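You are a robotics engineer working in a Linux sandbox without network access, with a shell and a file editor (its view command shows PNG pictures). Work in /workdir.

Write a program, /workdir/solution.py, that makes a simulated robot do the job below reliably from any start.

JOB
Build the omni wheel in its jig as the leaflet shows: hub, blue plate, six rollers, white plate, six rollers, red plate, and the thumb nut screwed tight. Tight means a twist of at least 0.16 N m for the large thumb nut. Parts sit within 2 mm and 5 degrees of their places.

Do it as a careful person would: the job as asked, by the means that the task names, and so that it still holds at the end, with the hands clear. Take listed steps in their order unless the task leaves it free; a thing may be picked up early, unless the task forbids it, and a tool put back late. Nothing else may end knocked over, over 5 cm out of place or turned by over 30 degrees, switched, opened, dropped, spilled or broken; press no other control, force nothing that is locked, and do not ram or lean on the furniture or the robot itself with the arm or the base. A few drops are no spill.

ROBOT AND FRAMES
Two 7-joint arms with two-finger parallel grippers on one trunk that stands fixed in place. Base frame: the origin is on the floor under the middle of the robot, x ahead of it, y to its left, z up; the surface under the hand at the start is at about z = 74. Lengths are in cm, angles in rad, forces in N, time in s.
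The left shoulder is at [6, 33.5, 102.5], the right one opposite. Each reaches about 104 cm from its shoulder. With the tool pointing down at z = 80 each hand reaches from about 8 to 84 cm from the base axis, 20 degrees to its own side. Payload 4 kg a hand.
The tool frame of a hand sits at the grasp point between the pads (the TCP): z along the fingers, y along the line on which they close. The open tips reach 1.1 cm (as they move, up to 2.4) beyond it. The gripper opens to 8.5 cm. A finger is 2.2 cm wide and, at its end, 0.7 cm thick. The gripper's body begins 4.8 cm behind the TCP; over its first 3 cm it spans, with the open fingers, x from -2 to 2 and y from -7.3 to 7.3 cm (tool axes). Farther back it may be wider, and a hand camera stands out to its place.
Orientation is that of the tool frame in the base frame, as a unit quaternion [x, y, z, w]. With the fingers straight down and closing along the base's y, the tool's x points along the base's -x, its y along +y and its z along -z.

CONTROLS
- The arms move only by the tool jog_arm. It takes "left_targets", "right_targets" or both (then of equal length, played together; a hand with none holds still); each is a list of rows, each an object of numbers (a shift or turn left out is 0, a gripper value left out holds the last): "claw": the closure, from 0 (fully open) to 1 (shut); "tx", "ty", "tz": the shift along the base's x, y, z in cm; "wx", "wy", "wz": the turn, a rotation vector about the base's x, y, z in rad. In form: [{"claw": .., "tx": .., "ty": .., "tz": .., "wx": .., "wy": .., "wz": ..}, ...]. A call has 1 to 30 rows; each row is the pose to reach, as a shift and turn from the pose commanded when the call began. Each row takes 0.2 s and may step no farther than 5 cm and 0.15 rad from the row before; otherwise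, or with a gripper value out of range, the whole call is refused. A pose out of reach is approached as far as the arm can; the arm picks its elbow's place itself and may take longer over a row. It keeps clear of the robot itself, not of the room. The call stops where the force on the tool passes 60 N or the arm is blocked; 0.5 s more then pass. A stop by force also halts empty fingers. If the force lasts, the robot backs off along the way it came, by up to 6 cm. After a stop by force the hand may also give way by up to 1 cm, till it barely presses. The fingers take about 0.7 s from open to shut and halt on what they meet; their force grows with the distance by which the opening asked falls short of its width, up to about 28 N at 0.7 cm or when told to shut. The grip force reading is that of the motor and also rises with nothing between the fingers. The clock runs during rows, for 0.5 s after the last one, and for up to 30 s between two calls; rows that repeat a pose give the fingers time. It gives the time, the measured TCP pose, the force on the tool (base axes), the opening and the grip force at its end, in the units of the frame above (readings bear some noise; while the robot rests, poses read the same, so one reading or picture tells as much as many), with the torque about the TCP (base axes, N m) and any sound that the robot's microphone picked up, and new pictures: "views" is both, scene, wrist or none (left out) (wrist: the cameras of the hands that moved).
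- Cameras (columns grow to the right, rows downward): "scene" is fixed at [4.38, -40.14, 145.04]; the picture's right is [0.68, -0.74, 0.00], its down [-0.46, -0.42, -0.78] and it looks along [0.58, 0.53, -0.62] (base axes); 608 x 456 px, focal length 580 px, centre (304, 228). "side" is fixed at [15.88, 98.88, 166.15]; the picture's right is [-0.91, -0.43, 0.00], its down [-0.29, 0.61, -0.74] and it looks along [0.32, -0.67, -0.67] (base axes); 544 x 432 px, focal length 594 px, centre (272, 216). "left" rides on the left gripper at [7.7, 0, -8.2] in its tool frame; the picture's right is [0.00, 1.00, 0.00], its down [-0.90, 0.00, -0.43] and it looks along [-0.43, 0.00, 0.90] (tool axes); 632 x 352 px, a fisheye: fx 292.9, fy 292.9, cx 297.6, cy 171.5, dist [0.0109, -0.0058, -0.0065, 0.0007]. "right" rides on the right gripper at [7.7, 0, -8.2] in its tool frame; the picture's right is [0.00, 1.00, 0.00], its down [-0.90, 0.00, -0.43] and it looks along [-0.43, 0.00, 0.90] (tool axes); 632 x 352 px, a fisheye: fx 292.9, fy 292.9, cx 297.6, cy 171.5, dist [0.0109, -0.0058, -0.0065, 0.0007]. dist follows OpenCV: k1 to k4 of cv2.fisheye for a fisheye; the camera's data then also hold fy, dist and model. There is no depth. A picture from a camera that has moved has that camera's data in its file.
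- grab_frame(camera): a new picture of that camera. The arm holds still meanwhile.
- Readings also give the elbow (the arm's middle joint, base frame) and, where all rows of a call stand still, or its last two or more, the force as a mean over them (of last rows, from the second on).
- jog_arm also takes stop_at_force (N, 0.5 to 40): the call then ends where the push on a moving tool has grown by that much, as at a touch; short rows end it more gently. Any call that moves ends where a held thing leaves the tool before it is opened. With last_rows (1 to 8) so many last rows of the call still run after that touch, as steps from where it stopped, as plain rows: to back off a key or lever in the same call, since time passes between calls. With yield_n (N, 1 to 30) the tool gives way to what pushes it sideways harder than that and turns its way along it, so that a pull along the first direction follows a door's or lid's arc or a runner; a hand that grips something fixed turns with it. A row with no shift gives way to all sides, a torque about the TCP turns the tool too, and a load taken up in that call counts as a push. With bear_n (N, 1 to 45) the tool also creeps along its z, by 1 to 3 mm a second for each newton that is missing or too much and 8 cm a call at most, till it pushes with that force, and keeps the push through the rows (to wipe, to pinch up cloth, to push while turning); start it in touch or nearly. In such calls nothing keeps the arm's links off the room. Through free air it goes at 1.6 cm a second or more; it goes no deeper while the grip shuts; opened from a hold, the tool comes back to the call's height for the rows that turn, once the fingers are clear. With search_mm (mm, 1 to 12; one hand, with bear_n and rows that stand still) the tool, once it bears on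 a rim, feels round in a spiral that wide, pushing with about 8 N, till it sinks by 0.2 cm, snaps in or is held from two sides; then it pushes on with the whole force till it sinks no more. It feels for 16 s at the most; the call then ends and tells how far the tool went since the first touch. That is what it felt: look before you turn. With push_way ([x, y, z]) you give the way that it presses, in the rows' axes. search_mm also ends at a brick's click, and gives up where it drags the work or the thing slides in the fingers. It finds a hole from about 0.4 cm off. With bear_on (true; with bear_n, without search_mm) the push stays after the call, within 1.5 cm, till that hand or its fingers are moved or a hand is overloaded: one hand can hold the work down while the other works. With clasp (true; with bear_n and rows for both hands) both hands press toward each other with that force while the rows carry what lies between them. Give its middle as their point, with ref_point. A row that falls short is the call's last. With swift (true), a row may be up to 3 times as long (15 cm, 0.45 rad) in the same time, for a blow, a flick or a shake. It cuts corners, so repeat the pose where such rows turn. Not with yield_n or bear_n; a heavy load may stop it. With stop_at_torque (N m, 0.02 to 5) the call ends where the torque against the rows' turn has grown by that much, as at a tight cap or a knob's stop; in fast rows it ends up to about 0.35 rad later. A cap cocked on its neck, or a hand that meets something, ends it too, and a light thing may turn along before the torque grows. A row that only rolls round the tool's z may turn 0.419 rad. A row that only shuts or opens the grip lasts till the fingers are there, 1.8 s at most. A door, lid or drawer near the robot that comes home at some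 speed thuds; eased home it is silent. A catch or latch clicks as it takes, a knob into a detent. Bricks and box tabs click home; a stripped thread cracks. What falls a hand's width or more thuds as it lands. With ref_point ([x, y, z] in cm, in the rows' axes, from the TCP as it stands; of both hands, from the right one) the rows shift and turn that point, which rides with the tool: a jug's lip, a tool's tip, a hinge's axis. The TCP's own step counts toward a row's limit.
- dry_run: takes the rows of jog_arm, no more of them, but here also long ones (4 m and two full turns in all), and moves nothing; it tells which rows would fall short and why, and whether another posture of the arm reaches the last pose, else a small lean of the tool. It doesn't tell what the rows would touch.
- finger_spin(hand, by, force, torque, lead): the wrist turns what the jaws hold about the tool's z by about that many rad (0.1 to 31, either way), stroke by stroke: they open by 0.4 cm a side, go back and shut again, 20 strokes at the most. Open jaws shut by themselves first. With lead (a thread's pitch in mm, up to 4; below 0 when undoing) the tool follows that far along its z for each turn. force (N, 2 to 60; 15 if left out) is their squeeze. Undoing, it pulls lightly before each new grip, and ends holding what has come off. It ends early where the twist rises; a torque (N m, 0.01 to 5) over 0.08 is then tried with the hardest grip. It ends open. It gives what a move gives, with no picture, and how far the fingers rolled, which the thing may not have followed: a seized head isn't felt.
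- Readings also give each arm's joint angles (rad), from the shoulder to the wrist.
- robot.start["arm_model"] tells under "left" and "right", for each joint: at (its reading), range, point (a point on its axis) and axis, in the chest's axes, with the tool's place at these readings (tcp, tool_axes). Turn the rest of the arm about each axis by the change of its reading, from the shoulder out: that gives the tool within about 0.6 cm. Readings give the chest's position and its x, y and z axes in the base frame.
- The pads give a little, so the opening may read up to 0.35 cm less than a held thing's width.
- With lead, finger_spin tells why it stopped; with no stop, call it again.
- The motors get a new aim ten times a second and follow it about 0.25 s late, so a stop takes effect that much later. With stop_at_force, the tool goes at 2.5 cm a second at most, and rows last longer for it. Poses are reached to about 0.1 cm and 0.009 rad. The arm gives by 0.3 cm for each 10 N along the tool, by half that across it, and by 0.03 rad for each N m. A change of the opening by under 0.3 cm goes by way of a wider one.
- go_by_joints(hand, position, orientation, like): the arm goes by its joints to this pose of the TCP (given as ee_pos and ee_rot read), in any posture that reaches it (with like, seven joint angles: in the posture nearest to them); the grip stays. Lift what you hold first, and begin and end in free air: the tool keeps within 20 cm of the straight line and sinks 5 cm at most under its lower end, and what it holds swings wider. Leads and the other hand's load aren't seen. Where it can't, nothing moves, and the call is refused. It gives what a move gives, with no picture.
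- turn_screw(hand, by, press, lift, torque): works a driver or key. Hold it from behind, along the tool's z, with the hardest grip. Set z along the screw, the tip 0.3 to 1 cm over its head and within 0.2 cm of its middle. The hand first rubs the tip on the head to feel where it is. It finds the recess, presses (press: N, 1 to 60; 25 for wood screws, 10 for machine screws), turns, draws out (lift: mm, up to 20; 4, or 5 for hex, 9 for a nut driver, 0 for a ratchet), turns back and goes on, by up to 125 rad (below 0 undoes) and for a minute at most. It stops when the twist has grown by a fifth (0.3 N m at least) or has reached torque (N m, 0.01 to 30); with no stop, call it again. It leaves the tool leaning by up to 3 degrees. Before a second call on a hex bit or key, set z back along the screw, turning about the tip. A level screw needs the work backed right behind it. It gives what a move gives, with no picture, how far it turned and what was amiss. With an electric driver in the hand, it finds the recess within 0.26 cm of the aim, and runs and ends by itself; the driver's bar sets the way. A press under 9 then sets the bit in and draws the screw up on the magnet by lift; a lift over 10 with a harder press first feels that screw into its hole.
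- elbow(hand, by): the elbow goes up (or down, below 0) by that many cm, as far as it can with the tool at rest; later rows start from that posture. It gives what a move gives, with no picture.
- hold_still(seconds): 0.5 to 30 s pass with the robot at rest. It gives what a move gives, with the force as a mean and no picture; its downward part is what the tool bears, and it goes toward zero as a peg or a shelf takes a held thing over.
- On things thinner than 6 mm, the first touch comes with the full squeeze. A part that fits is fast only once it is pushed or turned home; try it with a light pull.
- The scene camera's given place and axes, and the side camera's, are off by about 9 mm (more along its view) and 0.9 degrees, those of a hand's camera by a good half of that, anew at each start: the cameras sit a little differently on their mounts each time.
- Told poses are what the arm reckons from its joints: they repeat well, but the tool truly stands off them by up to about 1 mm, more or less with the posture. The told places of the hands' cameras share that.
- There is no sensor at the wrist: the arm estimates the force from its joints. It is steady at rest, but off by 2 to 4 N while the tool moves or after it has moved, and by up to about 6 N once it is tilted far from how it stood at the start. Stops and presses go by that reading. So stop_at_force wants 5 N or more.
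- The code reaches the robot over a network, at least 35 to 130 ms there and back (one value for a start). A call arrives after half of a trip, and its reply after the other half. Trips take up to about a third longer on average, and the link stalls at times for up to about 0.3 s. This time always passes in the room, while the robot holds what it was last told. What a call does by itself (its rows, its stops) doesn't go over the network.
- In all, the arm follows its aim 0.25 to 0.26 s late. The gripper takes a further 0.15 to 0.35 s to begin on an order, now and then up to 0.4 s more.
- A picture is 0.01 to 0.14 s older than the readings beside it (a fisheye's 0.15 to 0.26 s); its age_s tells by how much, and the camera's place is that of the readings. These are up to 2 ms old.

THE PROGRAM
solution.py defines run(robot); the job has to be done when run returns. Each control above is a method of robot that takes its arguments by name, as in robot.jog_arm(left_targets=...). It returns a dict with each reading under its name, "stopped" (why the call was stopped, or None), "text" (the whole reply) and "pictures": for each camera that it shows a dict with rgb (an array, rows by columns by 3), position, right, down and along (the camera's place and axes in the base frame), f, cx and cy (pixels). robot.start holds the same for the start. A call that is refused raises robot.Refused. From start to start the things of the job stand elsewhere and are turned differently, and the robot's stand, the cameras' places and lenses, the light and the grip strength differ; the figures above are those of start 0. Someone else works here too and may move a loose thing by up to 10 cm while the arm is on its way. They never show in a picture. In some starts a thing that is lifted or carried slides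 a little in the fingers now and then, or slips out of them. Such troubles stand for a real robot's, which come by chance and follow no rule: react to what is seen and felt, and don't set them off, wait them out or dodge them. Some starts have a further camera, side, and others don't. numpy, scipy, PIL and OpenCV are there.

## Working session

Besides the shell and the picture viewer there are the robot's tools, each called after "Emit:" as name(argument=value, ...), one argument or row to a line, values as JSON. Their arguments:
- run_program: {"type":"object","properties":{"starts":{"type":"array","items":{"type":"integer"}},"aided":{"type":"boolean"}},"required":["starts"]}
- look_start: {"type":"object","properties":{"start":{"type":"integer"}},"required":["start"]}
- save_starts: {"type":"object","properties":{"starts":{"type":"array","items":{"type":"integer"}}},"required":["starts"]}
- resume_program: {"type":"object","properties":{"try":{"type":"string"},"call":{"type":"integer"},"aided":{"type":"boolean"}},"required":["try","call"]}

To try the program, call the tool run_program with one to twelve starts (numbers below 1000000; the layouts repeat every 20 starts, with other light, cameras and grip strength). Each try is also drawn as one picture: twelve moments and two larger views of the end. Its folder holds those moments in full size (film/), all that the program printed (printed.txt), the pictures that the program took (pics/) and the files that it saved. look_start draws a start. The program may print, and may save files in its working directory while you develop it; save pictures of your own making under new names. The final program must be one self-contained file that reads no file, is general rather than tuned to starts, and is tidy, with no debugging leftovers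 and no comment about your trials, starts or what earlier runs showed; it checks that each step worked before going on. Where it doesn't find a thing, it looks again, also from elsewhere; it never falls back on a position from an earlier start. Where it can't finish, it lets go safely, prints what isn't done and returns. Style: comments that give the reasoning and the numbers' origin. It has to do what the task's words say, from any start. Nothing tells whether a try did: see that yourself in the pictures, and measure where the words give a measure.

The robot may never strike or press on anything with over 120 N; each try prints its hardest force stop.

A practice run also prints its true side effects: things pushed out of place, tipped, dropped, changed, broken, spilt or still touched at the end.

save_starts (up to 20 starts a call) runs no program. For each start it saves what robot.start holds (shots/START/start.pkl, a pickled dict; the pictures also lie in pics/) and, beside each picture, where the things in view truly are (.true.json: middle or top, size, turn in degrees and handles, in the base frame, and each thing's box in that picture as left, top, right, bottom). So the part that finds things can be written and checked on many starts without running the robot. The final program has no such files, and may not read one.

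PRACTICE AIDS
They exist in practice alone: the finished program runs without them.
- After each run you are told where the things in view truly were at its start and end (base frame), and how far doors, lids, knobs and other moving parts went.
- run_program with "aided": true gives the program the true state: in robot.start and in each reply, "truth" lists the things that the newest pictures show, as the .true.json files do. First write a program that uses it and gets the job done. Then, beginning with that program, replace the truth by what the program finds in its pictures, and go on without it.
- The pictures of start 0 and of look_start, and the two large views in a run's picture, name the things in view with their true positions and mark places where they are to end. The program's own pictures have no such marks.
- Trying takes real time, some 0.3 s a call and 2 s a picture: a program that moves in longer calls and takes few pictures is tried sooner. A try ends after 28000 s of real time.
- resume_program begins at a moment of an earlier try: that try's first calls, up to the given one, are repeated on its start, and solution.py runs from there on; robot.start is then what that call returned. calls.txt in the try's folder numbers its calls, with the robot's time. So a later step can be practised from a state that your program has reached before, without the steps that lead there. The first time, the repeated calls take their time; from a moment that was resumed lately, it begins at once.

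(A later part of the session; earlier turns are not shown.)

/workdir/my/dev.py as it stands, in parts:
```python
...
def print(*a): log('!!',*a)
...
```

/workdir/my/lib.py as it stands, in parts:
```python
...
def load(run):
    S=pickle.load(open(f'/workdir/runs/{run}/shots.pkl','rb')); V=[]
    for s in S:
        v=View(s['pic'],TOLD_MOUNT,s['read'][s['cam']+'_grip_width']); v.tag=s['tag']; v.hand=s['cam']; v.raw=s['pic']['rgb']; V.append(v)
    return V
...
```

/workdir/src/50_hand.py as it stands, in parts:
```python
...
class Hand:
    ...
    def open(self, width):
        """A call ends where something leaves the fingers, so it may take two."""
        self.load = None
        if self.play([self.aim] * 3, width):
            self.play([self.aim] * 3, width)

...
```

View /workdir/runs/019_start105/film.png

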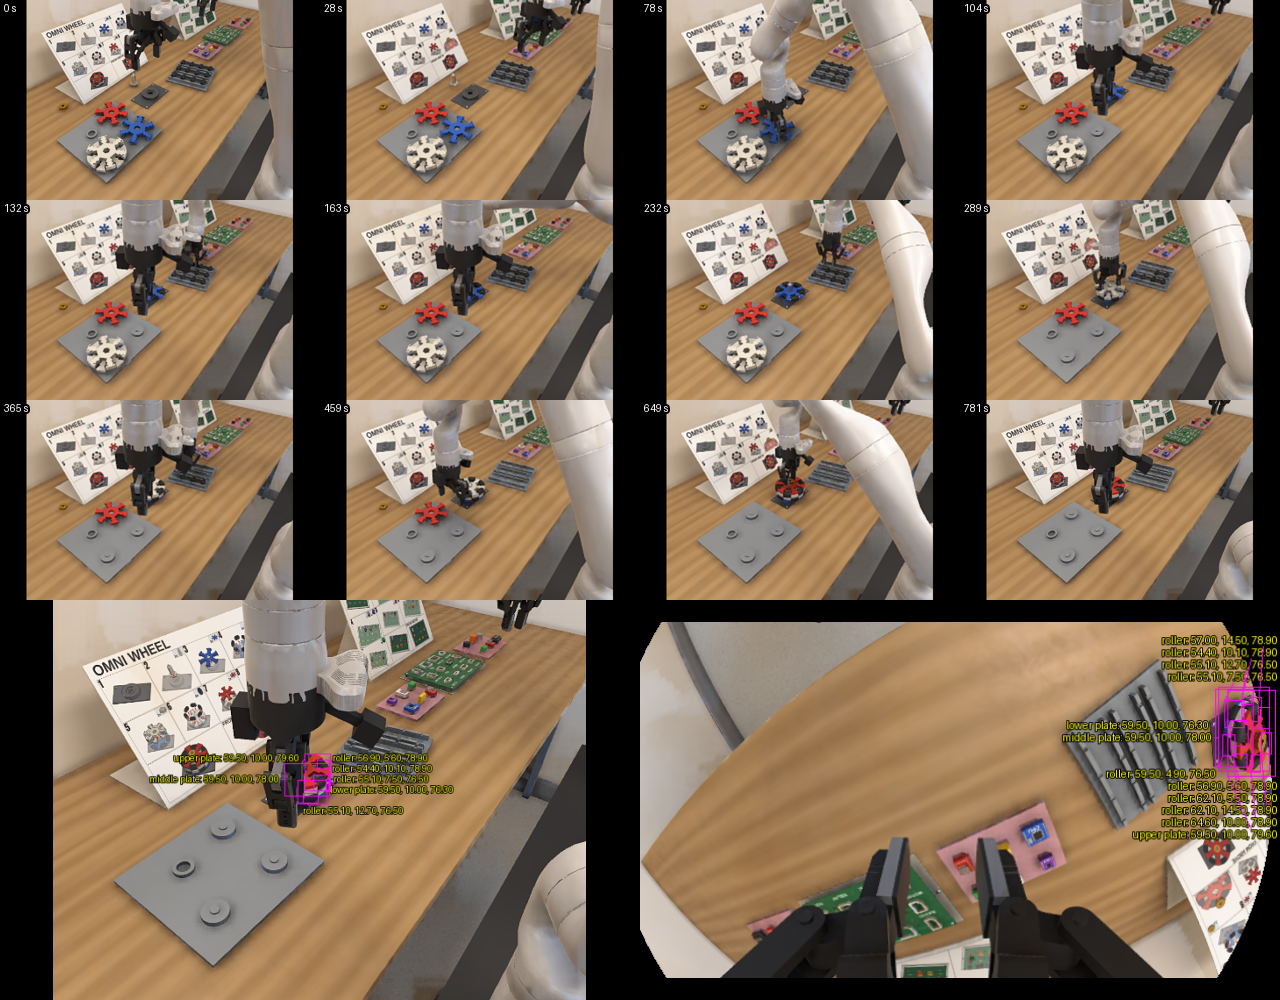

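```bash
cd /workdir && cat > my/ends.py <<'E'
import sys,glob,cv2,numpy as np
run=sys.argv[1]
tiles=[]
for d in sorted(glob.glob(f'/workdir/runs/{run}_start*')):
    p=sorted(glob.glob(d+'/pics/*.png'))[-1]
    im=cv2.imread(p)[20:330,140:460].copy()
    cv2.putText(im,d.split('start')[-1],(4,18),0,0.6,(0,255,255),2)
    tiles.append(im)
while len(tiles)%5: tiles.append(tiles[0]*0)
cv2.imwrite('/workdir/my/a.png',np.vstack([np.hstack(tiles[i:i+5]) for i in range(0,len(tiles),5)]))
E
python my/ends.py 019; sed -n 295,330p runs/019_start105/calls.txt | tr '\n' ';'; ls runs/019_start105/pics/*.png | tail -16
```

```text
295 493.6 s grab_frame;296 500.1 s jog_arm;297 503.8 s jog_arm;298 503.9 s grab_frame;299 505.9 s jog_arm;300 505.9 s grab_frame;301 509.2 s jog_arm;302 511.1 s jog_arm;303 513.1 s jog_arm;304 514.7 s jog_arm;305 518.9 s jog_arm;306 519.0 s grab_frame;307 524.0 s jog_arm;308 524.1 s grab_frame;309 529.2 s jog_arm;310 529.2 s grab_frame;311 536.6 s jog_arm;312 537.4 s jog_arm;313 537.4 s grab_frame;314 539.2 s jog_arm;315 539.3 s grab_frame;316 542.5 s jog_arm;317 544.1 s jog_arm;318 549.8 s jog_arm;319 551.7 s jog_arm;320 554.6 s jog_arm;321 556.4 s jog_arm;322 558.2 s jog_arm;323 560.5 s jog_arm;324 560.5 s grab_frame;325 562.3 s jog_arm;326 562.4 s grab_frame;327 565.5 s jog_arm;328 567.2 s jog_arm;329 572.6 s jog_arm;330 572.7 s grab_frame;runs/019_start105/pics/341_left.png
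runs/019_start105/pics/348_left.png
runs/019_start105/pics/350_left.png
runs/019_start105/pics/352_left.png
runs/019_start105/pics/356_left.png
runs/019_start105/pics/358_left.png
runs/019_start105/pics/367_left.png
runs/019_start105/pics/369_left.png
runs/019_start105/pics/374_left.png
runs/019_start105/pics/387_left.png
runs/019_start105/pics/394_left.png
runs/019_start105/pics/399_left.png
runs/019_start105/pics/404_left.png
runs/019_start105/pics/408_left.png
runs/019_start105/pics/410_left.png
runs/019_start105/pics/416_left.png
```

View /workdir/my/a.png

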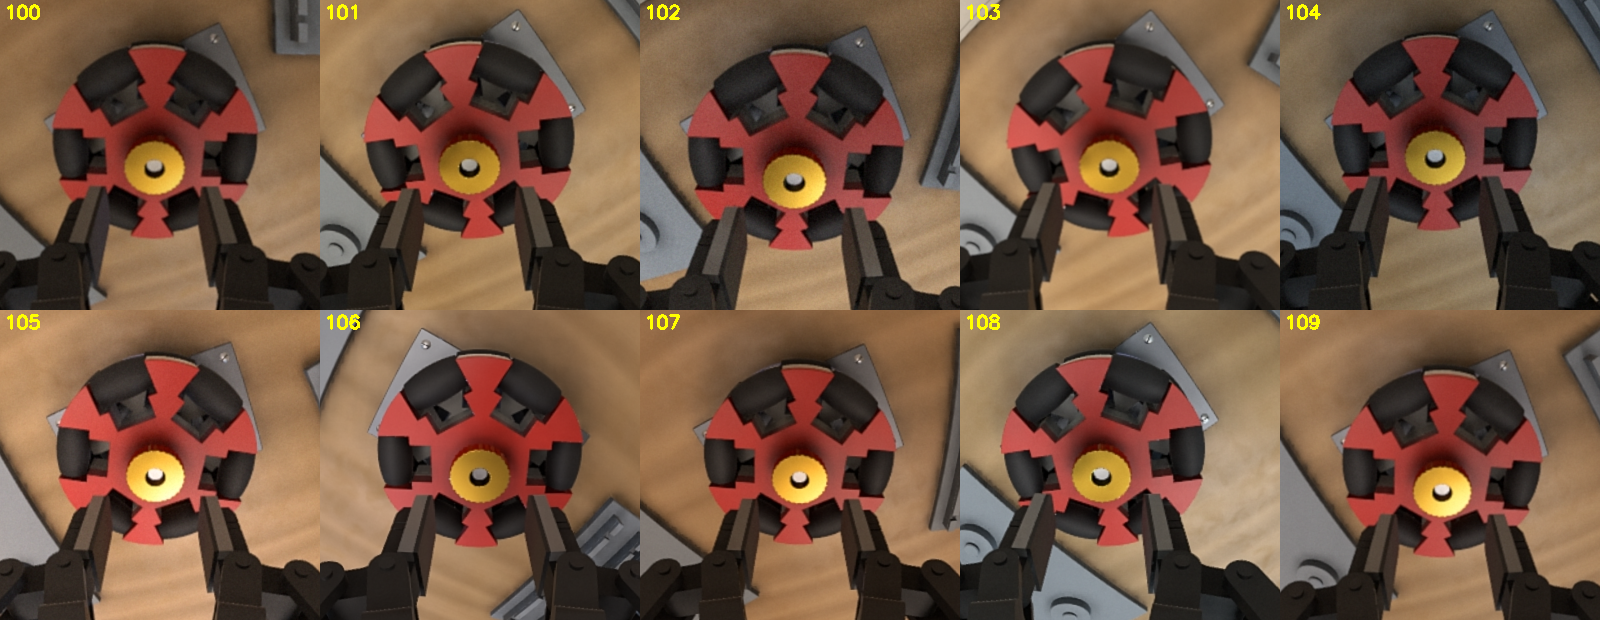

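```bash
cd /workdir && cat > my/seq.py <<'E'
import sys,glob,cv2,numpy as np,os
d,a,b=sys.argv[1],int(sys.argv[2]),int(sys.argv[3])
tiles=[]
for p in sorted(glob.glob(f'/workdir/runs/{d}/pics/*.png')):
    n=int(os.path.basename(p)[:3])
    if a<=n<=b:
        im=cv2.imread(p)[10:340,100:500].copy()
        cv2.putText(im,os.path.basename(p)[:-4],(4,18),0,0.6,(0,255,255),2)
        tiles.append(im)
while len(tiles)%4: tiles.append(tiles[0]*0)
cv2.imwrite(f'/workdir/my/{sys.argv[4]}.png',np.vstack([np.hstack(tiles[i:i+4]) for i in range(0,len(tiles),4)]))
E
python - <<'E'
import glob,json,os
for d in ('019_start105','019_start107','019_start109'):
    out=[]
    for p in sorted(glob.glob(f'/workdir/runs/{d}/pics/*.json')):
        j=json.load(open(p))
        if j['position'][2]>98: out.append(os.path.basename(p)[:-5])
    print(d,out)
E
ls runs/019_start105/pics/*.png | tail -26 | xargs -n1 basename | tr '\n' ' '
```

```text
019_start105 ['000_left', '000_right', '000_scene', '000_side', '005_right', '007_right', '010_right', '013_left', '016_left', '018_left', '021_left', '348_left', '350_left', '352_left']
019_start107 ['000_left', '000_right', '000_scene', '000_side', '005_right', '007_right', '010_right', '013_left', '016_left', '018_left', '021_left', '130_right', '132_right', '135_right', '137_right']
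019_start109 ['000_left', '000_right', '000_scene', '000_side', '005_right', '007_right', '010_right', '014_left', '016_left', '019_left', '021_left', '183_right', '185_right', '188_right']
273_left.png 286_left.png 289_left.png 293_left.png 304_left.png 307_left.png 309_left.png 321_left.png 336_left.png 339_left.png 341_left.png 348_left.png 350_left.png 352_left.png 356_left.png 358_left.png 367_left.png 369_left.png 374_left.png 387_left.png 394_left.png 399_left.png 404_left.png 408_left.png 410_left.png 416_left.png 
```

```bash
cd /workdir; md5sum solution.py; python my/seq.py 019_start105 339 374 a; python my/seq.py 019_start107 112 150 b; python my/seq.py 019_start109 165 205 c; ls -la my/a.png my/b.png my/c.png
```

```text
18986996a6f4500f8017ad0fe16aad1c  solution.py
-rw-r--r-- 1 agent agent 1825027 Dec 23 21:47 my/a.png
-rw-r--r-- 1 agent agent 1874902 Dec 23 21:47 my/b.png
-rw-r--r-- 1 agent agent 1654786 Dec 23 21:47 my/c.png
```

View /workdir/my/a.png

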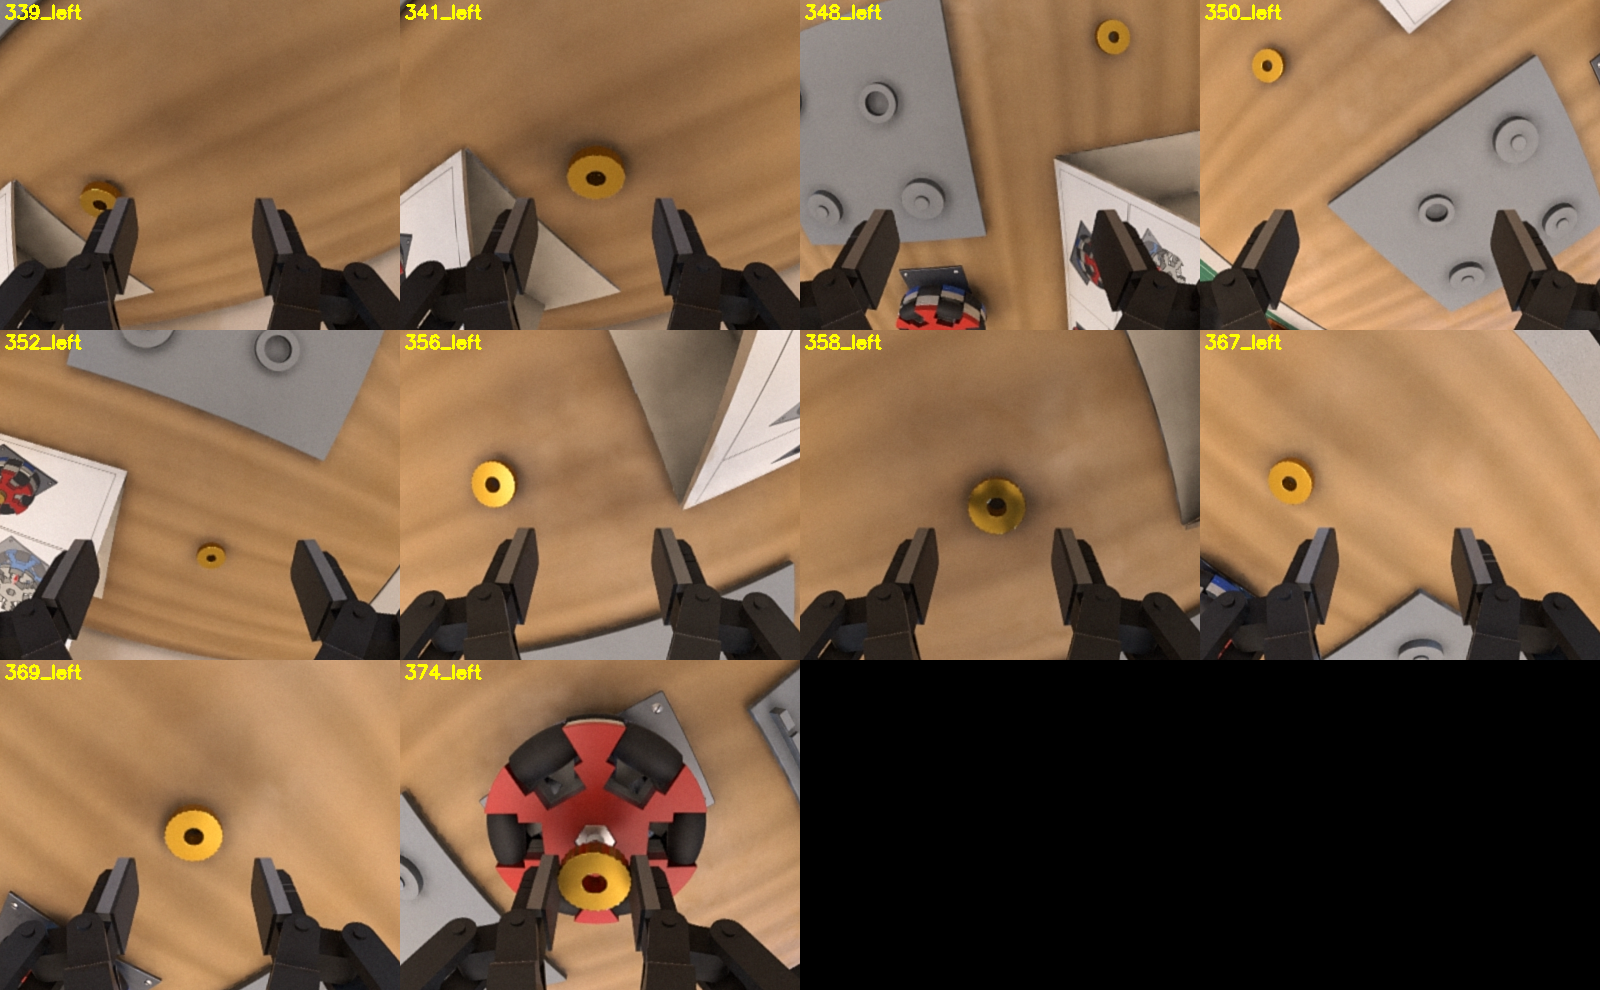

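View /workdir/my/b.png

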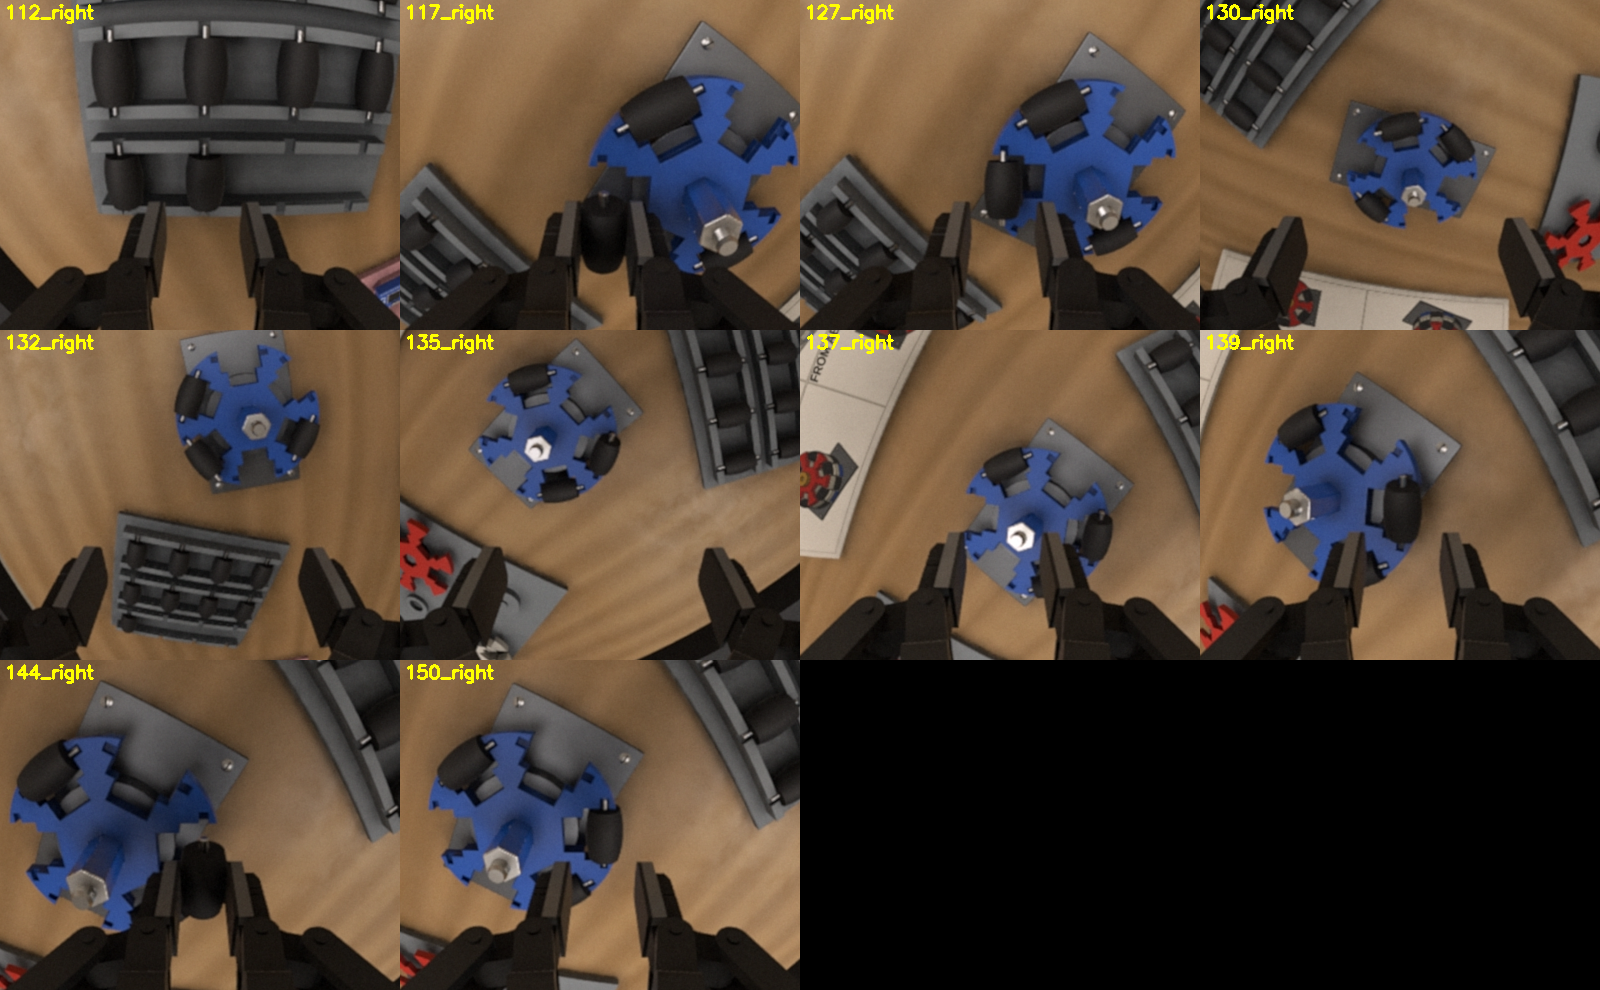

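View /workdir/my/c.png

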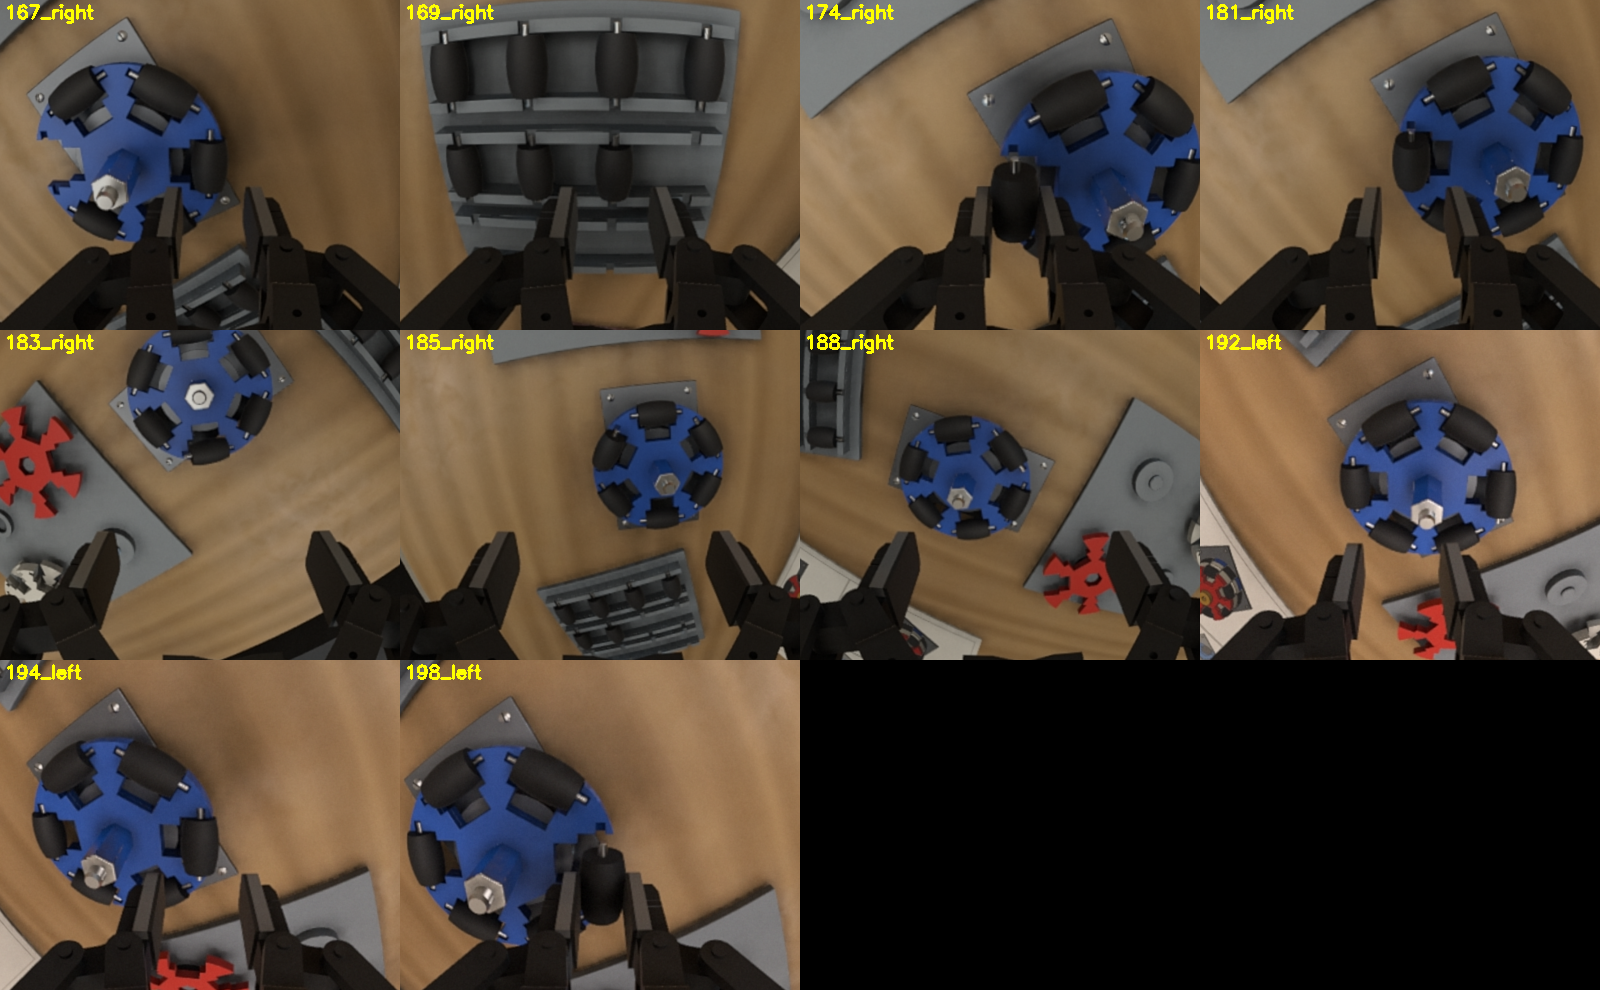

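Emit:
run_program(
  starts=[110,111,112,113,114,115,116,117,118,119],
)

```text
start 110: the program ran to its end; ended at 765 s after 348 calls; force stops 0; side effects: none; picture: runs/020_start110/film.png
truly, at the start (base frame, cm): hex hub middle [53.2, 4.3, 75.9], turned 15.0 degrees; lower plate middle [48.3, 12.0, 76.5], turned -58.0 degrees; roller middle [62.6, -31.3, 76.2], turned -165.0 degrees; roller middle [58.2, -32.5, 76.2], turned -165.0 degrees; roller middle [53.7, -33.7, 76.2], turned -165.0 degrees; roller middle [49.3, -35.0, 76.2], turned -165.0 degrees; roller middle [61.0, -25.5, 76.2], turned -165.0 degrees; roller middle [56.6, -26.7, 76.2], turned -165.0 degrees; middle plate middle [42.8, 24.3, 77.2], turned -66.0 degrees; roller middle [52.2, -28.0, 76.2], turned -165.0 degrees; roller middle [47.7, -29.2, 76.2], turned -165.0 degrees; roller middle [59.4, -19.7, 76.2], turned -165.0 degrees; roller middle [55.0, -20.9, 76.2], turned -165.0 degrees; roller middle [50.6, -22.2, 76.2], turned -165.0 degrees; roller middle [46.1, -23.4, 76.2], turned -165.0 degrees; upper plate middle [60.2, 17.3, 76.4], turned -66.0 degrees
truly, at the end (base frame, cm): hex hub middle [54.5, -5.0, 77.7], turned 30.0 degrees; lower plate middle [54.5, -5.0, 76.3], turned -90.0 degrees; roller middle [59.0, -2.4, 76.5], turned -150.0 degrees; roller middle [50.1, -7.5, 76.5], turned -150.0 degrees; roller middle [54.5, 0.2, 76.5], turned -90.0 degrees; roller middle [54.5, -10.1, 76.5], turned -90.0 degrees; roller middle [59.0, -7.5, 76.5], turned -30.0 degrees; roller middle [50.1, -2.4, 76.5], turned 150.0 degrees; middle plate middle [54.5, -5.0, 78.0], turned -30.0 degrees; roller middle [57.1, -0.5, 78.9], turned -121.0 degrees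; roller middle [52.0, -9.4, 78.9], turned -120.0 degrees; roller middle [59.7, -4.9, 78.9], turned -179.0 degrees; roller middle [49.4, -5.0, 78.9], turned 180.0 degrees; roller middle [57.1, -9.4, 78.9], turned 121.0 degrees; roller middle [51.9, -0.5, 78.9], turned 120.0 degrees; upper plate middle [54.5, -5.0, 79.6], turned -30.0 degrees
The wheel is built and its nut is tight.

start 111: the program ran to its end; ended at 774 s after 342 calls; force stops 0; side effects: none; picture: runs/020_start111/film.png
truly, at the start (base frame, cm): hex hub middle [75.8, -3.4, 77.2], turned 90.0 degrees; lower plate middle [54.2, 17.6, 76.5], turned -105.0 degrees; roller middle [66.4, -35.8, 76.2], turned 166.0 degrees; roller middle [61.9, -34.7, 76.2], turned 166.0 degrees; roller middle [57.4, -33.6, 76.2], turned 166.0 degrees; roller middle [53.0, -32.4, 76.2], turned 166.0 degrees; roller middle [67.8, -29.9, 76.2], turned 166.0 degrees; roller middle [63.4, -28.8, 76.2], turned 166.0 degrees; middle plate middle [57.6, 30.7, 77.2], turned -105.0 degrees; roller middle [58.9, -27.7, 76.2], turned 166.0 degrees; roller middle [54.4, -26.6, 76.2], turned 166.0 degrees; roller middle [69.3, -24.1, 76.2], turned 166.0 degrees; roller middle [64.8, -23.0, 76.2], turned 166.0 degrees; roller middle [60.3, -21.9, 76.2], turned 166.0 degrees; roller middle [55.9, -20.8, 76.2], turned 166.0 degrees; upper plate middle [66.8, 14.3, 76.4], turned -105.0 degrees
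truly, at the end (base frame, cm): hex hub middle [64.5, -5.0, 77.7], turned 90.0 degrees; lower plate middle [64.5, -5.0, 76.3], turned -90.0 degrees; roller middle [69.0, -2.4, 76.5], turned -150.0 degrees; roller middle [60.0, -7.6, 76.5], turned -150.0 degrees; roller middle [69.0, -7.6, 76.5], turned 150.0 degrees; roller middle [60.0, -2.4, 76.5], turned 150.0 degrees; roller middle [64.5, 0.1, 76.5], turned -90.0 degrees; roller middle [64.5, -10.2, 76.5], turned -90.0 degrees; middle plate middle [64.5, -5.0, 78.0], turned -90.0 degrees; roller middle [69.6, -5.0, 78.9], turned 179.0 degrees; roller middle [59.4, -5.0, 78.9], turned 180.0 degrees; roller middle [67.1, -0.6, 78.9], turned 60.0 degrees; roller middle [67.0, -9.5, 78.9], turned 120.0 degrees; roller middle [61.9, -9.5, 78.9], turned 60.0 degrees; roller middle [62.0, -0.6, 78.9], turned 120.0 degrees; upper plate middle [64.5, -5.0, 79.6], turned -90.0 degrees
The wheel is built and its nut is tight.

start 112: the program ran to its end; ended at 714 s after 329 calls; force stops 0; side effects: none; picture: runs/020_start112/film.png
truly, at the start (base frame, cm): hex hub middle [74.0, -8.5, 77.2], turned -89.0 degrees; lower plate middle [52.0, 16.7, 76.5], turned -100.0 degrees; roller middle [69.3, -37.2, 76.2], turned 157.0 degrees; roller middle [65.0, -35.4, 76.2], turned 157.0 degrees; roller middle [60.8, -33.6, 76.2], turned 157.0 degrees; roller middle [56.6, -31.7, 76.2], turned 157.0 degrees; roller middle [71.6, -31.6, 76.2], turned 157.0 degrees; roller middle [67.4, -29.8, 76.2], turned 157.0 degrees; middle plate middle [54.4, 30.1, 77.2], turned -100.0 degrees; roller middle [63.2, -28.0, 76.2], turned 157.0 degrees; roller middle [58.9, -26.2, 76.2], turned 157.0 degrees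; roller middle [74.0, -26.1, 76.2], turned 157.0 degrees; roller middle [69.7, -24.3, 76.2], turned 157.0 degrees; roller middle [65.5, -22.5, 76.2], turned 157.0 degrees; roller middle [61.3, -20.7, 76.2], turned 157.0 degrees; upper plate middle [64.8, 14.5, 76.4], turned -100.0 degrees
truly, at the end (base frame, cm): hex hub middle [59.5, -5.0, 77.7], turned -90.0 degrees; lower plate middle [59.5, -5.0, 76.3], turned -90.0 degrees; roller middle [63.9, -2.5, 76.5], turned -151.0 degrees; roller middle [55.0, -7.6, 76.5], turned -151.0 degrees; roller middle [63.9, -7.6, 76.5], turned 149.0 degrees; roller middle [55.0, -2.4, 76.5], turned 150.0 degrees; roller middle [59.4, 0.1, 76.5], turned 90.0 degrees; roller middle [59.4, -10.1, 76.5], turned -90.0 degrees; middle plate middle [59.5, -5.0, 78.0], turned -90.0 degrees; roller middle [64.6, -5.1, 78.9], turned 180.0 degrees; roller middle [54.3, -5.0, 78.9], turned 180.0 degrees; roller middle [62.0, -9.5, 78.9], turned -60.0 degrees; roller middle [62.1, -0.6, 78.9], turned -120.0 degrees; roller middle [56.9, -0.5, 78.9], turned -60.0 degrees; roller middle [56.9, -9.4, 78.9], turned -120.0 degrees; upper plate middle [59.5, -5.0, 79.6], turned -90.0 degrees
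The wheel is built and its nut is tight.

start 113: the program ran to its end; ended at 1005 s after 546 calls; force stops 0; side effects: none; picture: runs/020_start113/film.png
truly, at the start (base frame, cm): hex hub middle [59.8, 5.9, 77.6], turned -173.0 degrees; lower plate middle [57.2, 21.9, 76.5], turned -88.0 degrees; roller middle [63.7, -28.2, 76.2], turned 160.0 degrees; roller middle [59.4, -26.6, 76.2], turned 160.0 degrees; roller middle [55.1, -25.0, 76.2], turned 160.0 degrees; roller middle [50.8, -23.4, 76.2], turned 160.0 degrees; roller middle [65.8, -22.6, 76.2], turned 160.0 degrees; roller middle [61.5, -21.0, 76.2], turned 160.0 degrees; middle plate middle [56.8, 35.5, 77.2], turned -88.0 degrees; roller middle [57.1, -19.4, 76.2], turned 160.0 degrees; roller middle [52.8, -17.8, 76.2], turned 160.0 degrees; roller middle [67.9, -16.9, 76.2], turned 160.0 degrees; roller middle [63.5, -15.3, 76.2], turned 160.0 degrees; roller middle [59.2, -13.7, 76.2], turned 160.0 degrees; roller middle [54.9, -12.1, 76.2], turned 160.0 degrees; upper plate middle [70.2, 22.3, 76.4], turned -88.0 degrees
truly, at the end (base frame, cm): hex hub middle [59.5, 0.0, 77.7], turned -150.0 degrees; lower plate middle [59.5, 0.0, 76.3], turned -90.0 degrees; roller middle [55.1, -2.5, 76.5], turned -150.0 degrees; roller middle [64.0, 2.6, 76.5], turned -150.0 degrees; roller middle [64.0, -2.6, 76.5], turned 150.0 degrees; roller middle [55.1, 2.6, 76.5], turned 150.0 degrees; roller middle [59.6, 5.2, 76.5], turned -91.0 degrees; roller middle [59.5, -5.1, 76.5], turned 89.0 degrees; middle plate middle [59.5, 0.0, 78.0], turned -150.0 degrees; roller middle [54.4, 0.0, 78.9], turned 180.0 degrees; roller middle [64.7, 0.0, 78.9], turned -179.0 degrees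; roller middle [62.1, -4.5, 78.9], turned 120.0 degrees; roller middle [57.0, 4.5, 78.9], turned -60.0 degrees; roller middle [62.1, 4.5, 78.9], turned -120.0 degrees; roller middle [57.0, -4.4, 78.9], turned 60.0 degrees; upper plate middle [59.5, 0.0, 79.6], turned -90.0 degrees
blue plate: the grip missed
white plate: the grip missed
thumb nut: it does not show in its seat
The wheel is built and its nut is tight.

start 114: the program ran to its end; ended at 786 s after 366 calls; force stops 0; side effects: none; picture: runs/020_start114/film.png
truly, at the start (base frame, cm): hex hub middle [72.0, 1.0, 77.2], turned 28.0 degrees; lower plate middle [55.1, 19.1, 76.5], turned -87.0 degrees; roller middle [57.3, -28.1, 76.2], turned 169.0 degrees; roller middle [52.7, -27.2, 76.2], turned 169.0 degrees; roller middle [48.2, -26.4, 76.2], turned 169.0 degrees; roller middle [43.7, -25.6, 76.2], turned 169.0 degrees; roller middle [58.4, -22.2, 76.2], turned 169.0 degrees; roller middle [53.8, -21.3, 76.2], turned 169.0 degrees; middle plate middle [54.4, 32.7, 77.2], turned -87.0 degrees; roller middle [49.3, -20.5, 76.2], turned 169.0 degrees; roller middle [44.8, -19.7, 76.2], turned 169.0 degrees; roller middle [59.5, -16.3, 76.2], turned 169.0 degrees; roller middle [54.9, -15.4, 76.2], turned 169.0 degrees; roller middle [50.4, -14.6, 76.2], turned 169.0 degrees; roller middle [45.9, -13.8, 76.2], turned 169.0 degrees; upper plate middle [68.1, 19.8, 76.4], turned -87.0 degrees
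truly, at the end (base frame, cm): hex hub middle [59.5, 0.0, 77.7], turned 30.0 degrees; lower plate middle [59.5, 0.0, 76.3], turned -91.0 degrees; roller middle [55.0, -2.5, 76.5], turned -151.0 degrees; roller middle [64.0, 2.5, 76.5], turned -151.0 degrees; roller middle [63.9, -2.6, 76.5], turned 150.0 degrees; roller middle [55.1, 2.6, 76.5], turned 149.0 degrees; roller middle [59.5, 5.1, 76.5], turned 90.0 degrees; roller middle [59.4, -5.2, 76.5], turned -91.0 degrees; middle plate middle [59.5, 0.0, 78.0], turned -90.0 degrees; roller middle [64.6, 0.0, 78.9], turned 180.0 degrees; roller middle [54.4, 0.0, 78.9], turned 180.0 degrees; roller middle [62.1, 4.4, 78.9], turned -120.0 degrees; roller middle [62.1, -4.5, 78.9], turned 120.0 degrees; roller middle [56.9, 4.4, 78.9], turned 120.0 degrees; roller middle [56.9, -4.5, 78.9], turned -121.0 degrees; upper plate middle [59.5, 0.0, 79.6], turned -90.0 degrees
roller 5: it does not show in its seat
The wheel is built and its nut is tight.

start 115: the program ran to its end; ended at 695 s after 325 calls; force stops 0; side effects: none; picture: runs/020_start115/film.png
truly, at the start (base frame, cm): hex hub middle [40.4, -3.6, 77.2], turned -110.0 degrees; lower plate middle [54.5, 16.2, 76.5], turned -88.0 degrees; roller middle [63.3, -29.9, 76.2], turned -169.0 degrees; roller middle [58.8, -30.8, 76.2], turned -169.0 degrees; roller middle [54.3, -31.7, 76.2], turned -169.0 degrees; roller middle [49.8, -32.6, 76.2], turned -169.0 degrees; roller middle [62.2, -24.1, 76.2], turned -169.0 degrees; roller middle [57.7, -24.9, 76.2], turned -169.0 degrees; middle plate middle [53.9, 29.8, 77.2], turned -88.0 degrees; roller middle [53.1, -25.8, 76.2], turned -169.0 degrees; roller middle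 [48.6, -26.7, 76.2], turned -169.0 degrees; roller middle [61.0, -18.2, 76.2], turned -169.0 degrees; roller middle [56.5, -19.0, 76.2], turned -169.0 degrees; roller middle [52.0, -19.9, 76.2], turned -169.0 degrees; roller middle [47.5, -20.8, 76.2], turned -169.0 degrees; upper plate middle [67.5, 16.8, 76.4], turned -88.0 degrees
truly, at the end (base frame, cm): hex hub middle [54.5, 0.0, 77.7], turned -90.0 degrees; lower plate middle [54.5, 0.0, 76.3], turned -90.0 degrees; roller middle [50.0, -2.6, 76.5], turned -150.0 degrees; roller middle [54.5, 5.1, 76.5], turned -90.0 degrees; roller middle [54.5, -5.1, 76.5], turned -90.0 degrees; roller middle [58.9, -2.6, 76.5], turned -30.0 degrees; roller middle [50.0, 2.5, 76.5], turned 150.0 degrees; middle plate middle [54.5, 0.0, 78.0], turned 30.0 degrees; roller middle [57.0, 4.4, 78.9], turned -120.0 degrees; roller middle [51.9, -4.4, 78.9], turned -120.0 degrees; roller middle [59.6, 0.0, 78.9], turned -179.0 degrees; roller middle [49.3, -0.1, 78.9], turned -179.0 degrees; roller middle [51.9, 4.4, 78.9], turned -60.0 degrees; roller middle [57.0, -4.5, 78.9], turned 120.0 degrees; upper plate middle [54.5, 0.0, 79.6], turned -90.0 degrees; large thumb nut middle [54.5, 0.0, 80.8], turned 133.0 degrees
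The wheel is built and its nut is tight.

start 116: the program ran to its end; ended at 728 s after 350 calls; force stops 0; side effects: none; picture: runs/020_start116/film.png
truly, at the start (base frame, cm): hex hub middle [49.4, 4.6, 77.2], turned -81.0 degrees; lower plate middle [58.1, 24.7, 76.5], turned -93.0 degrees; roller middle [59.1, -22.6, 76.2], turned 170.0 degrees; roller middle [54.6, -21.8, 76.2], turned 170.0 degrees; roller middle [50.1, -20.9, 76.2], turned 170.0 degrees; roller middle [45.6, -20.1, 76.2], turned 170.0 degrees; roller middle [60.2, -16.7, 76.2], turned 170.0 degrees; roller middle [55.7, -15.9, 76.2], turned 170.0 degrees; middle plate middle [58.8, 38.3, 77.2], turned -93.0 degrees; roller middle [51.2, -15.0, 76.2], turned 170.0 degrees; roller middle [46.7, -14.2, 76.2], turned 170.0 degrees; roller middle [61.3, -10.8, 76.2], turned 170.0 degrees; roller middle [56.8, -10.0, 76.2], turned 170.0 degrees; roller middle [52.3, -9.1, 76.2], turned 170.0 degrees; roller middle [47.8, -8.3, 76.2], turned 170.0 degrees; upper plate middle [71.0, 24.0, 76.4], turned -93.0 degrees
truly, at the end (base frame, cm): hex hub middle [59.5, 5.0, 77.7], turned -90.0 degrees; lower plate middle [59.5, 5.1, 76.3], turned -90.0 degrees; roller middle [55.1, 2.5, 76.5], turned -150.0 degrees; roller middle [64.0, 7.6, 76.5], turned 30.0 degrees; roller middle [64.0, 2.5, 76.5], turned -30.0 degrees; roller middle [55.1, 7.6, 76.5], turned -30.0 degrees; roller middle [59.5, 10.2, 76.5], turned -90.0 degrees; roller middle [59.5, -0.1, 76.5], turned 90.0 degrees; middle plate middle [59.5, 5.1, 78.0], turned -90.0 degrees; roller middle [64.7, 5.0, 78.9], turned 180.0 degrees; roller middle [54.4, 5.0, 78.9], turned 0.0 degrees; roller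 middle [62.1, 9.5, 78.9], turned -121.0 degrees; roller middle [62.1, 0.6, 78.9], turned -60.0 degrees; roller middle [57.0, 9.5, 78.9], turned -60.0 degrees; roller middle [57.0, 0.6, 78.9], turned -120.0 degrees; upper plate middle [59.5, 5.1, 79.6], turned -90.0 degrees
The wheel is built and its nut is tight.

start 117: the program ran to its end; ended at 808 s after 385 calls; force stops 0; side effects: none; picture: runs/020_start117/film.png
truly, at the start (base frame, cm): hex hub middle [49.8, -1.5, 77.2], turned 100.0 degrees; lower plate middle [57.6, 21.9, 76.5], turned -88.0 degrees; roller middle [62.9, -33.6, 76.2], turned 144.0 degrees; roller middle [59.1, -30.9, 76.2], turned 144.0 degrees; roller middle [55.4, -28.2, 76.2], turned 144.0 degrees; roller middle [51.7, -25.5, 76.2], turned 144.0 degrees; roller middle [66.4, -28.8, 76.2], turned 144.0 degrees; roller middle [62.7, -26.1, 76.2], turned 144.0 degrees; middle plate middle [57.2, 35.5, 77.2], turned -88.0 degrees; roller middle [59.0, -23.4, 76.2], turned 144.0 degrees; roller middle [55.3, -20.6, 76.2], turned 144.0 degrees; roller middle [69.9, -23.9, 76.2], turned 144.0 degrees; roller middle [66.2, -21.2, 76.2], turned 144.0 degrees; roller middle [62.5, -18.5, 76.2], turned 144.0 degrees; roller middle [58.8, -15.8, 76.2], turned 144.0 degrees; upper plate middle [70.6, 22.4, 76.4], turned -88.0 degrees
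truly, at the end (base frame, cm): hex hub middle [59.5, 0.0, 77.7], turned 91.0 degrees; lower plate middle [59.5, 0.0, 76.3], turned -90.0 degrees; roller middle [64.0, -2.6, 76.5], turned 150.0 degrees; roller middle [59.5, -5.1, 76.5], turned 90.0 degrees; roller middle [55.1, 2.6, 76.5], turned 150.0 degrees; roller middle [55.1, -2.5, 76.5], turned -151.0 degrees; roller middle [64.0, 2.6, 76.5], turned -150.0 degrees; roller middle [59.6, 5.2, 76.5], turned 90.0 degrees; middle plate middle [59.5, 0.0, 78.0], turned -90.0 degrees; roller middle [54.4, 0.0, 78.9], turned 180.0 degrees; roller middle [64.7, 0.0, 78.9], turned -180.0 degrees; roller middle [62.1, -4.5, 78.9], turned 120.0 degrees; roller middle [57.0, 4.5, 78.9], turned -60.0 degrees; roller middle [62.1, 4.4, 78.9], turned 60.0 degrees; roller middle [56.9, -4.5, 78.9], turned -120.0 degrees; upper plate middle [59.5, 0.0, 79.6], turned -90.0 degrees
roller 2: it does not show in its seat
The wheel is built and its nut is tight.

start 118: the program ran to its end; ended at 754 s after 357 calls; force stops 0; side effects: none; picture: runs/020_start118/film.png
truly, at the start (base frame, cm): hex hub middle [58.9, 6.6, 77.6], turned -142.0 degrees; lower plate middle [53.2, 20.6, 76.5], turned -65.0 degrees; roller middle [62.9, -31.3, 76.2], turned 166.0 degrees; roller middle [58.4, -30.1, 76.2], turned 166.0 degrees; roller middle [53.9, -29.0, 76.2], turned 166.0 degrees; roller middle [49.5, -27.9, 76.2], turned 166.0 degrees; roller middle [64.3, -25.4, 76.2], turned 166.0 degrees; roller middle [59.9, -24.3, 76.2], turned 166.0 degrees; middle plate middle [47.4, 32.9, 77.2], turned -65.0 degrees; roller middle [55.4, -23.2, 76.2], turned 166.0 degrees; roller middle [51.0, -22.0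, 76.2], turned 166.0 degrees; roller middle [65.8, -19.6, 76.2], turned 166.0 degrees; roller middle [61.4, -18.5, 76.2], turned 166.0 degrees; roller middle [56.9, -17.4, 76.2], turned 166.0 degrees; roller middle [52.4, -16.2, 76.2], turned 166.0 degrees; upper plate middle [65.0, 26.2, 76.4], turned -65.0 degrees
truly, at the end (base frame, cm): hex hub middle [59.5, 0.0, 77.7], turned -150.0 degrees; lower plate middle [59.5, 0.0, 76.3], turned -90.0 degrees; roller middle [55.1, -2.5, 76.5], turned -151.0 degrees; roller middle [64.0, 2.6, 76.5], turned 29.0 degrees; roller middle [64.0, -2.6, 76.5], turned -30.0 degrees; roller middle [55.1, 2.7, 76.5], turned 149.0 degrees; roller middle [59.6, 5.2, 76.5], turned -90.0 degrees; roller middle [59.5, -5.1, 76.5], turned 90.0 degrees; middle plate middle [59.5, 0.0, 78.0], turned -90.0 degrees; roller middle [64.6, 0.0, 78.9], turned 179.0 degrees; roller middle [54.4, 0.1, 78.9], turned 180.0 degrees; roller middle [62.1, 4.5, 78.9], turned -121.0 degrees; roller middle [62.1, -4.4, 78.9], turned 119.0 degrees; roller middle [56.9, -4.4, 78.9], turned -121.0 degrees; roller middle [57.0, 4.5, 78.9], turned 119.0 degrees; upper plate middle [59.5, 0.0, 79.6], turned -90.0 degrees
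The wheel is built and its nut is tight.

start 119: the program ran to its end; ended at 847 s after 384 calls; force stops 0; side effects: none; picture: runs/020_start119/film.png
truly, at the start (base frame, cm): hex hub middle [69.2, -3.0, 77.2], turned 175.0 degrees; lower plate middle [57.8, 12.7, 76.5], turned -90.0 degrees; roller middle [65.8, -35.2, 76.2], turned 174.0 degrees; roller middle [61.2, -34.8, 76.2], turned 174.0 degrees; roller middle [56.7, -34.3, 76.2], turned 174.0 degrees; roller middle [52.1, -33.9, 76.2], turned 174.0 degrees; roller middle [66.4, -29.3, 76.2], turned 174.0 degrees; roller middle [61.8, -28.8, 76.2], turned 174.0 degrees; middle plate middle [57.8, 26.3, 77.2], turned -90.0 degrees; roller middle [57.2, -28.4, 76.2], turned 174.0 degrees; roller middle [52.7, -27.9, 76.2], turned 174.0 degrees; roller middle [67.0, -23.3, 76.2], turned 174.0 degrees; roller middle [62.4, -22.8, 76.2], turned 174.0 degrees; roller middle [57.8, -22.4, 76.2], turned 174.0 degrees; roller middle [53.3, -21.9, 76.2], turned 174.0 degrees; upper plate middle [70.8, 12.7, 76.4], turned -90.0 degrees
truly, at the end (base frame, cm): hex hub middle [59.5, -5.0, 77.7], turned -150.0 degrees; lower plate middle [59.5, -5.0, 76.3], turned -90.0 degrees; roller middle [64.0, -2.4, 76.5], turned -150.0 degrees; roller middle [55.1, -7.6, 76.5], turned -150.0 degrees; roller middle [64.0, -7.6, 76.5], turned 150.0 degrees; roller middle [55.1, -2.5, 76.5], turned -30.0 degrees; roller middle [59.5, 0.1, 76.5], turned -90.0 degrees; roller middle [59.5, -10.2, 76.5], turned -90.0 degrees; middle plate middle [59.5, -5.0, 78.0], turned 30.0 degrees; roller middle [64.7, -5.0, 78.9], turned -180.0 degrees; roller middle [54.4, -5.0, 78.9], turned 180.0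 degrees; roller middle [62.1, -0.6, 78.9], turned -120.0 degrees; roller middle [57.0, -9.4, 78.9], turned -120.0 degrees; roller middle [62.1, -9.5, 78.9], turned -60.0 degrees; roller middle [57.0, -0.6, 78.9], turned 120.0 degrees; upper plate middle [59.5, -5.0, 79.6], turned -90.0 degrees
hub: it is not where it was
The wheel is built and its nut is tight.
```

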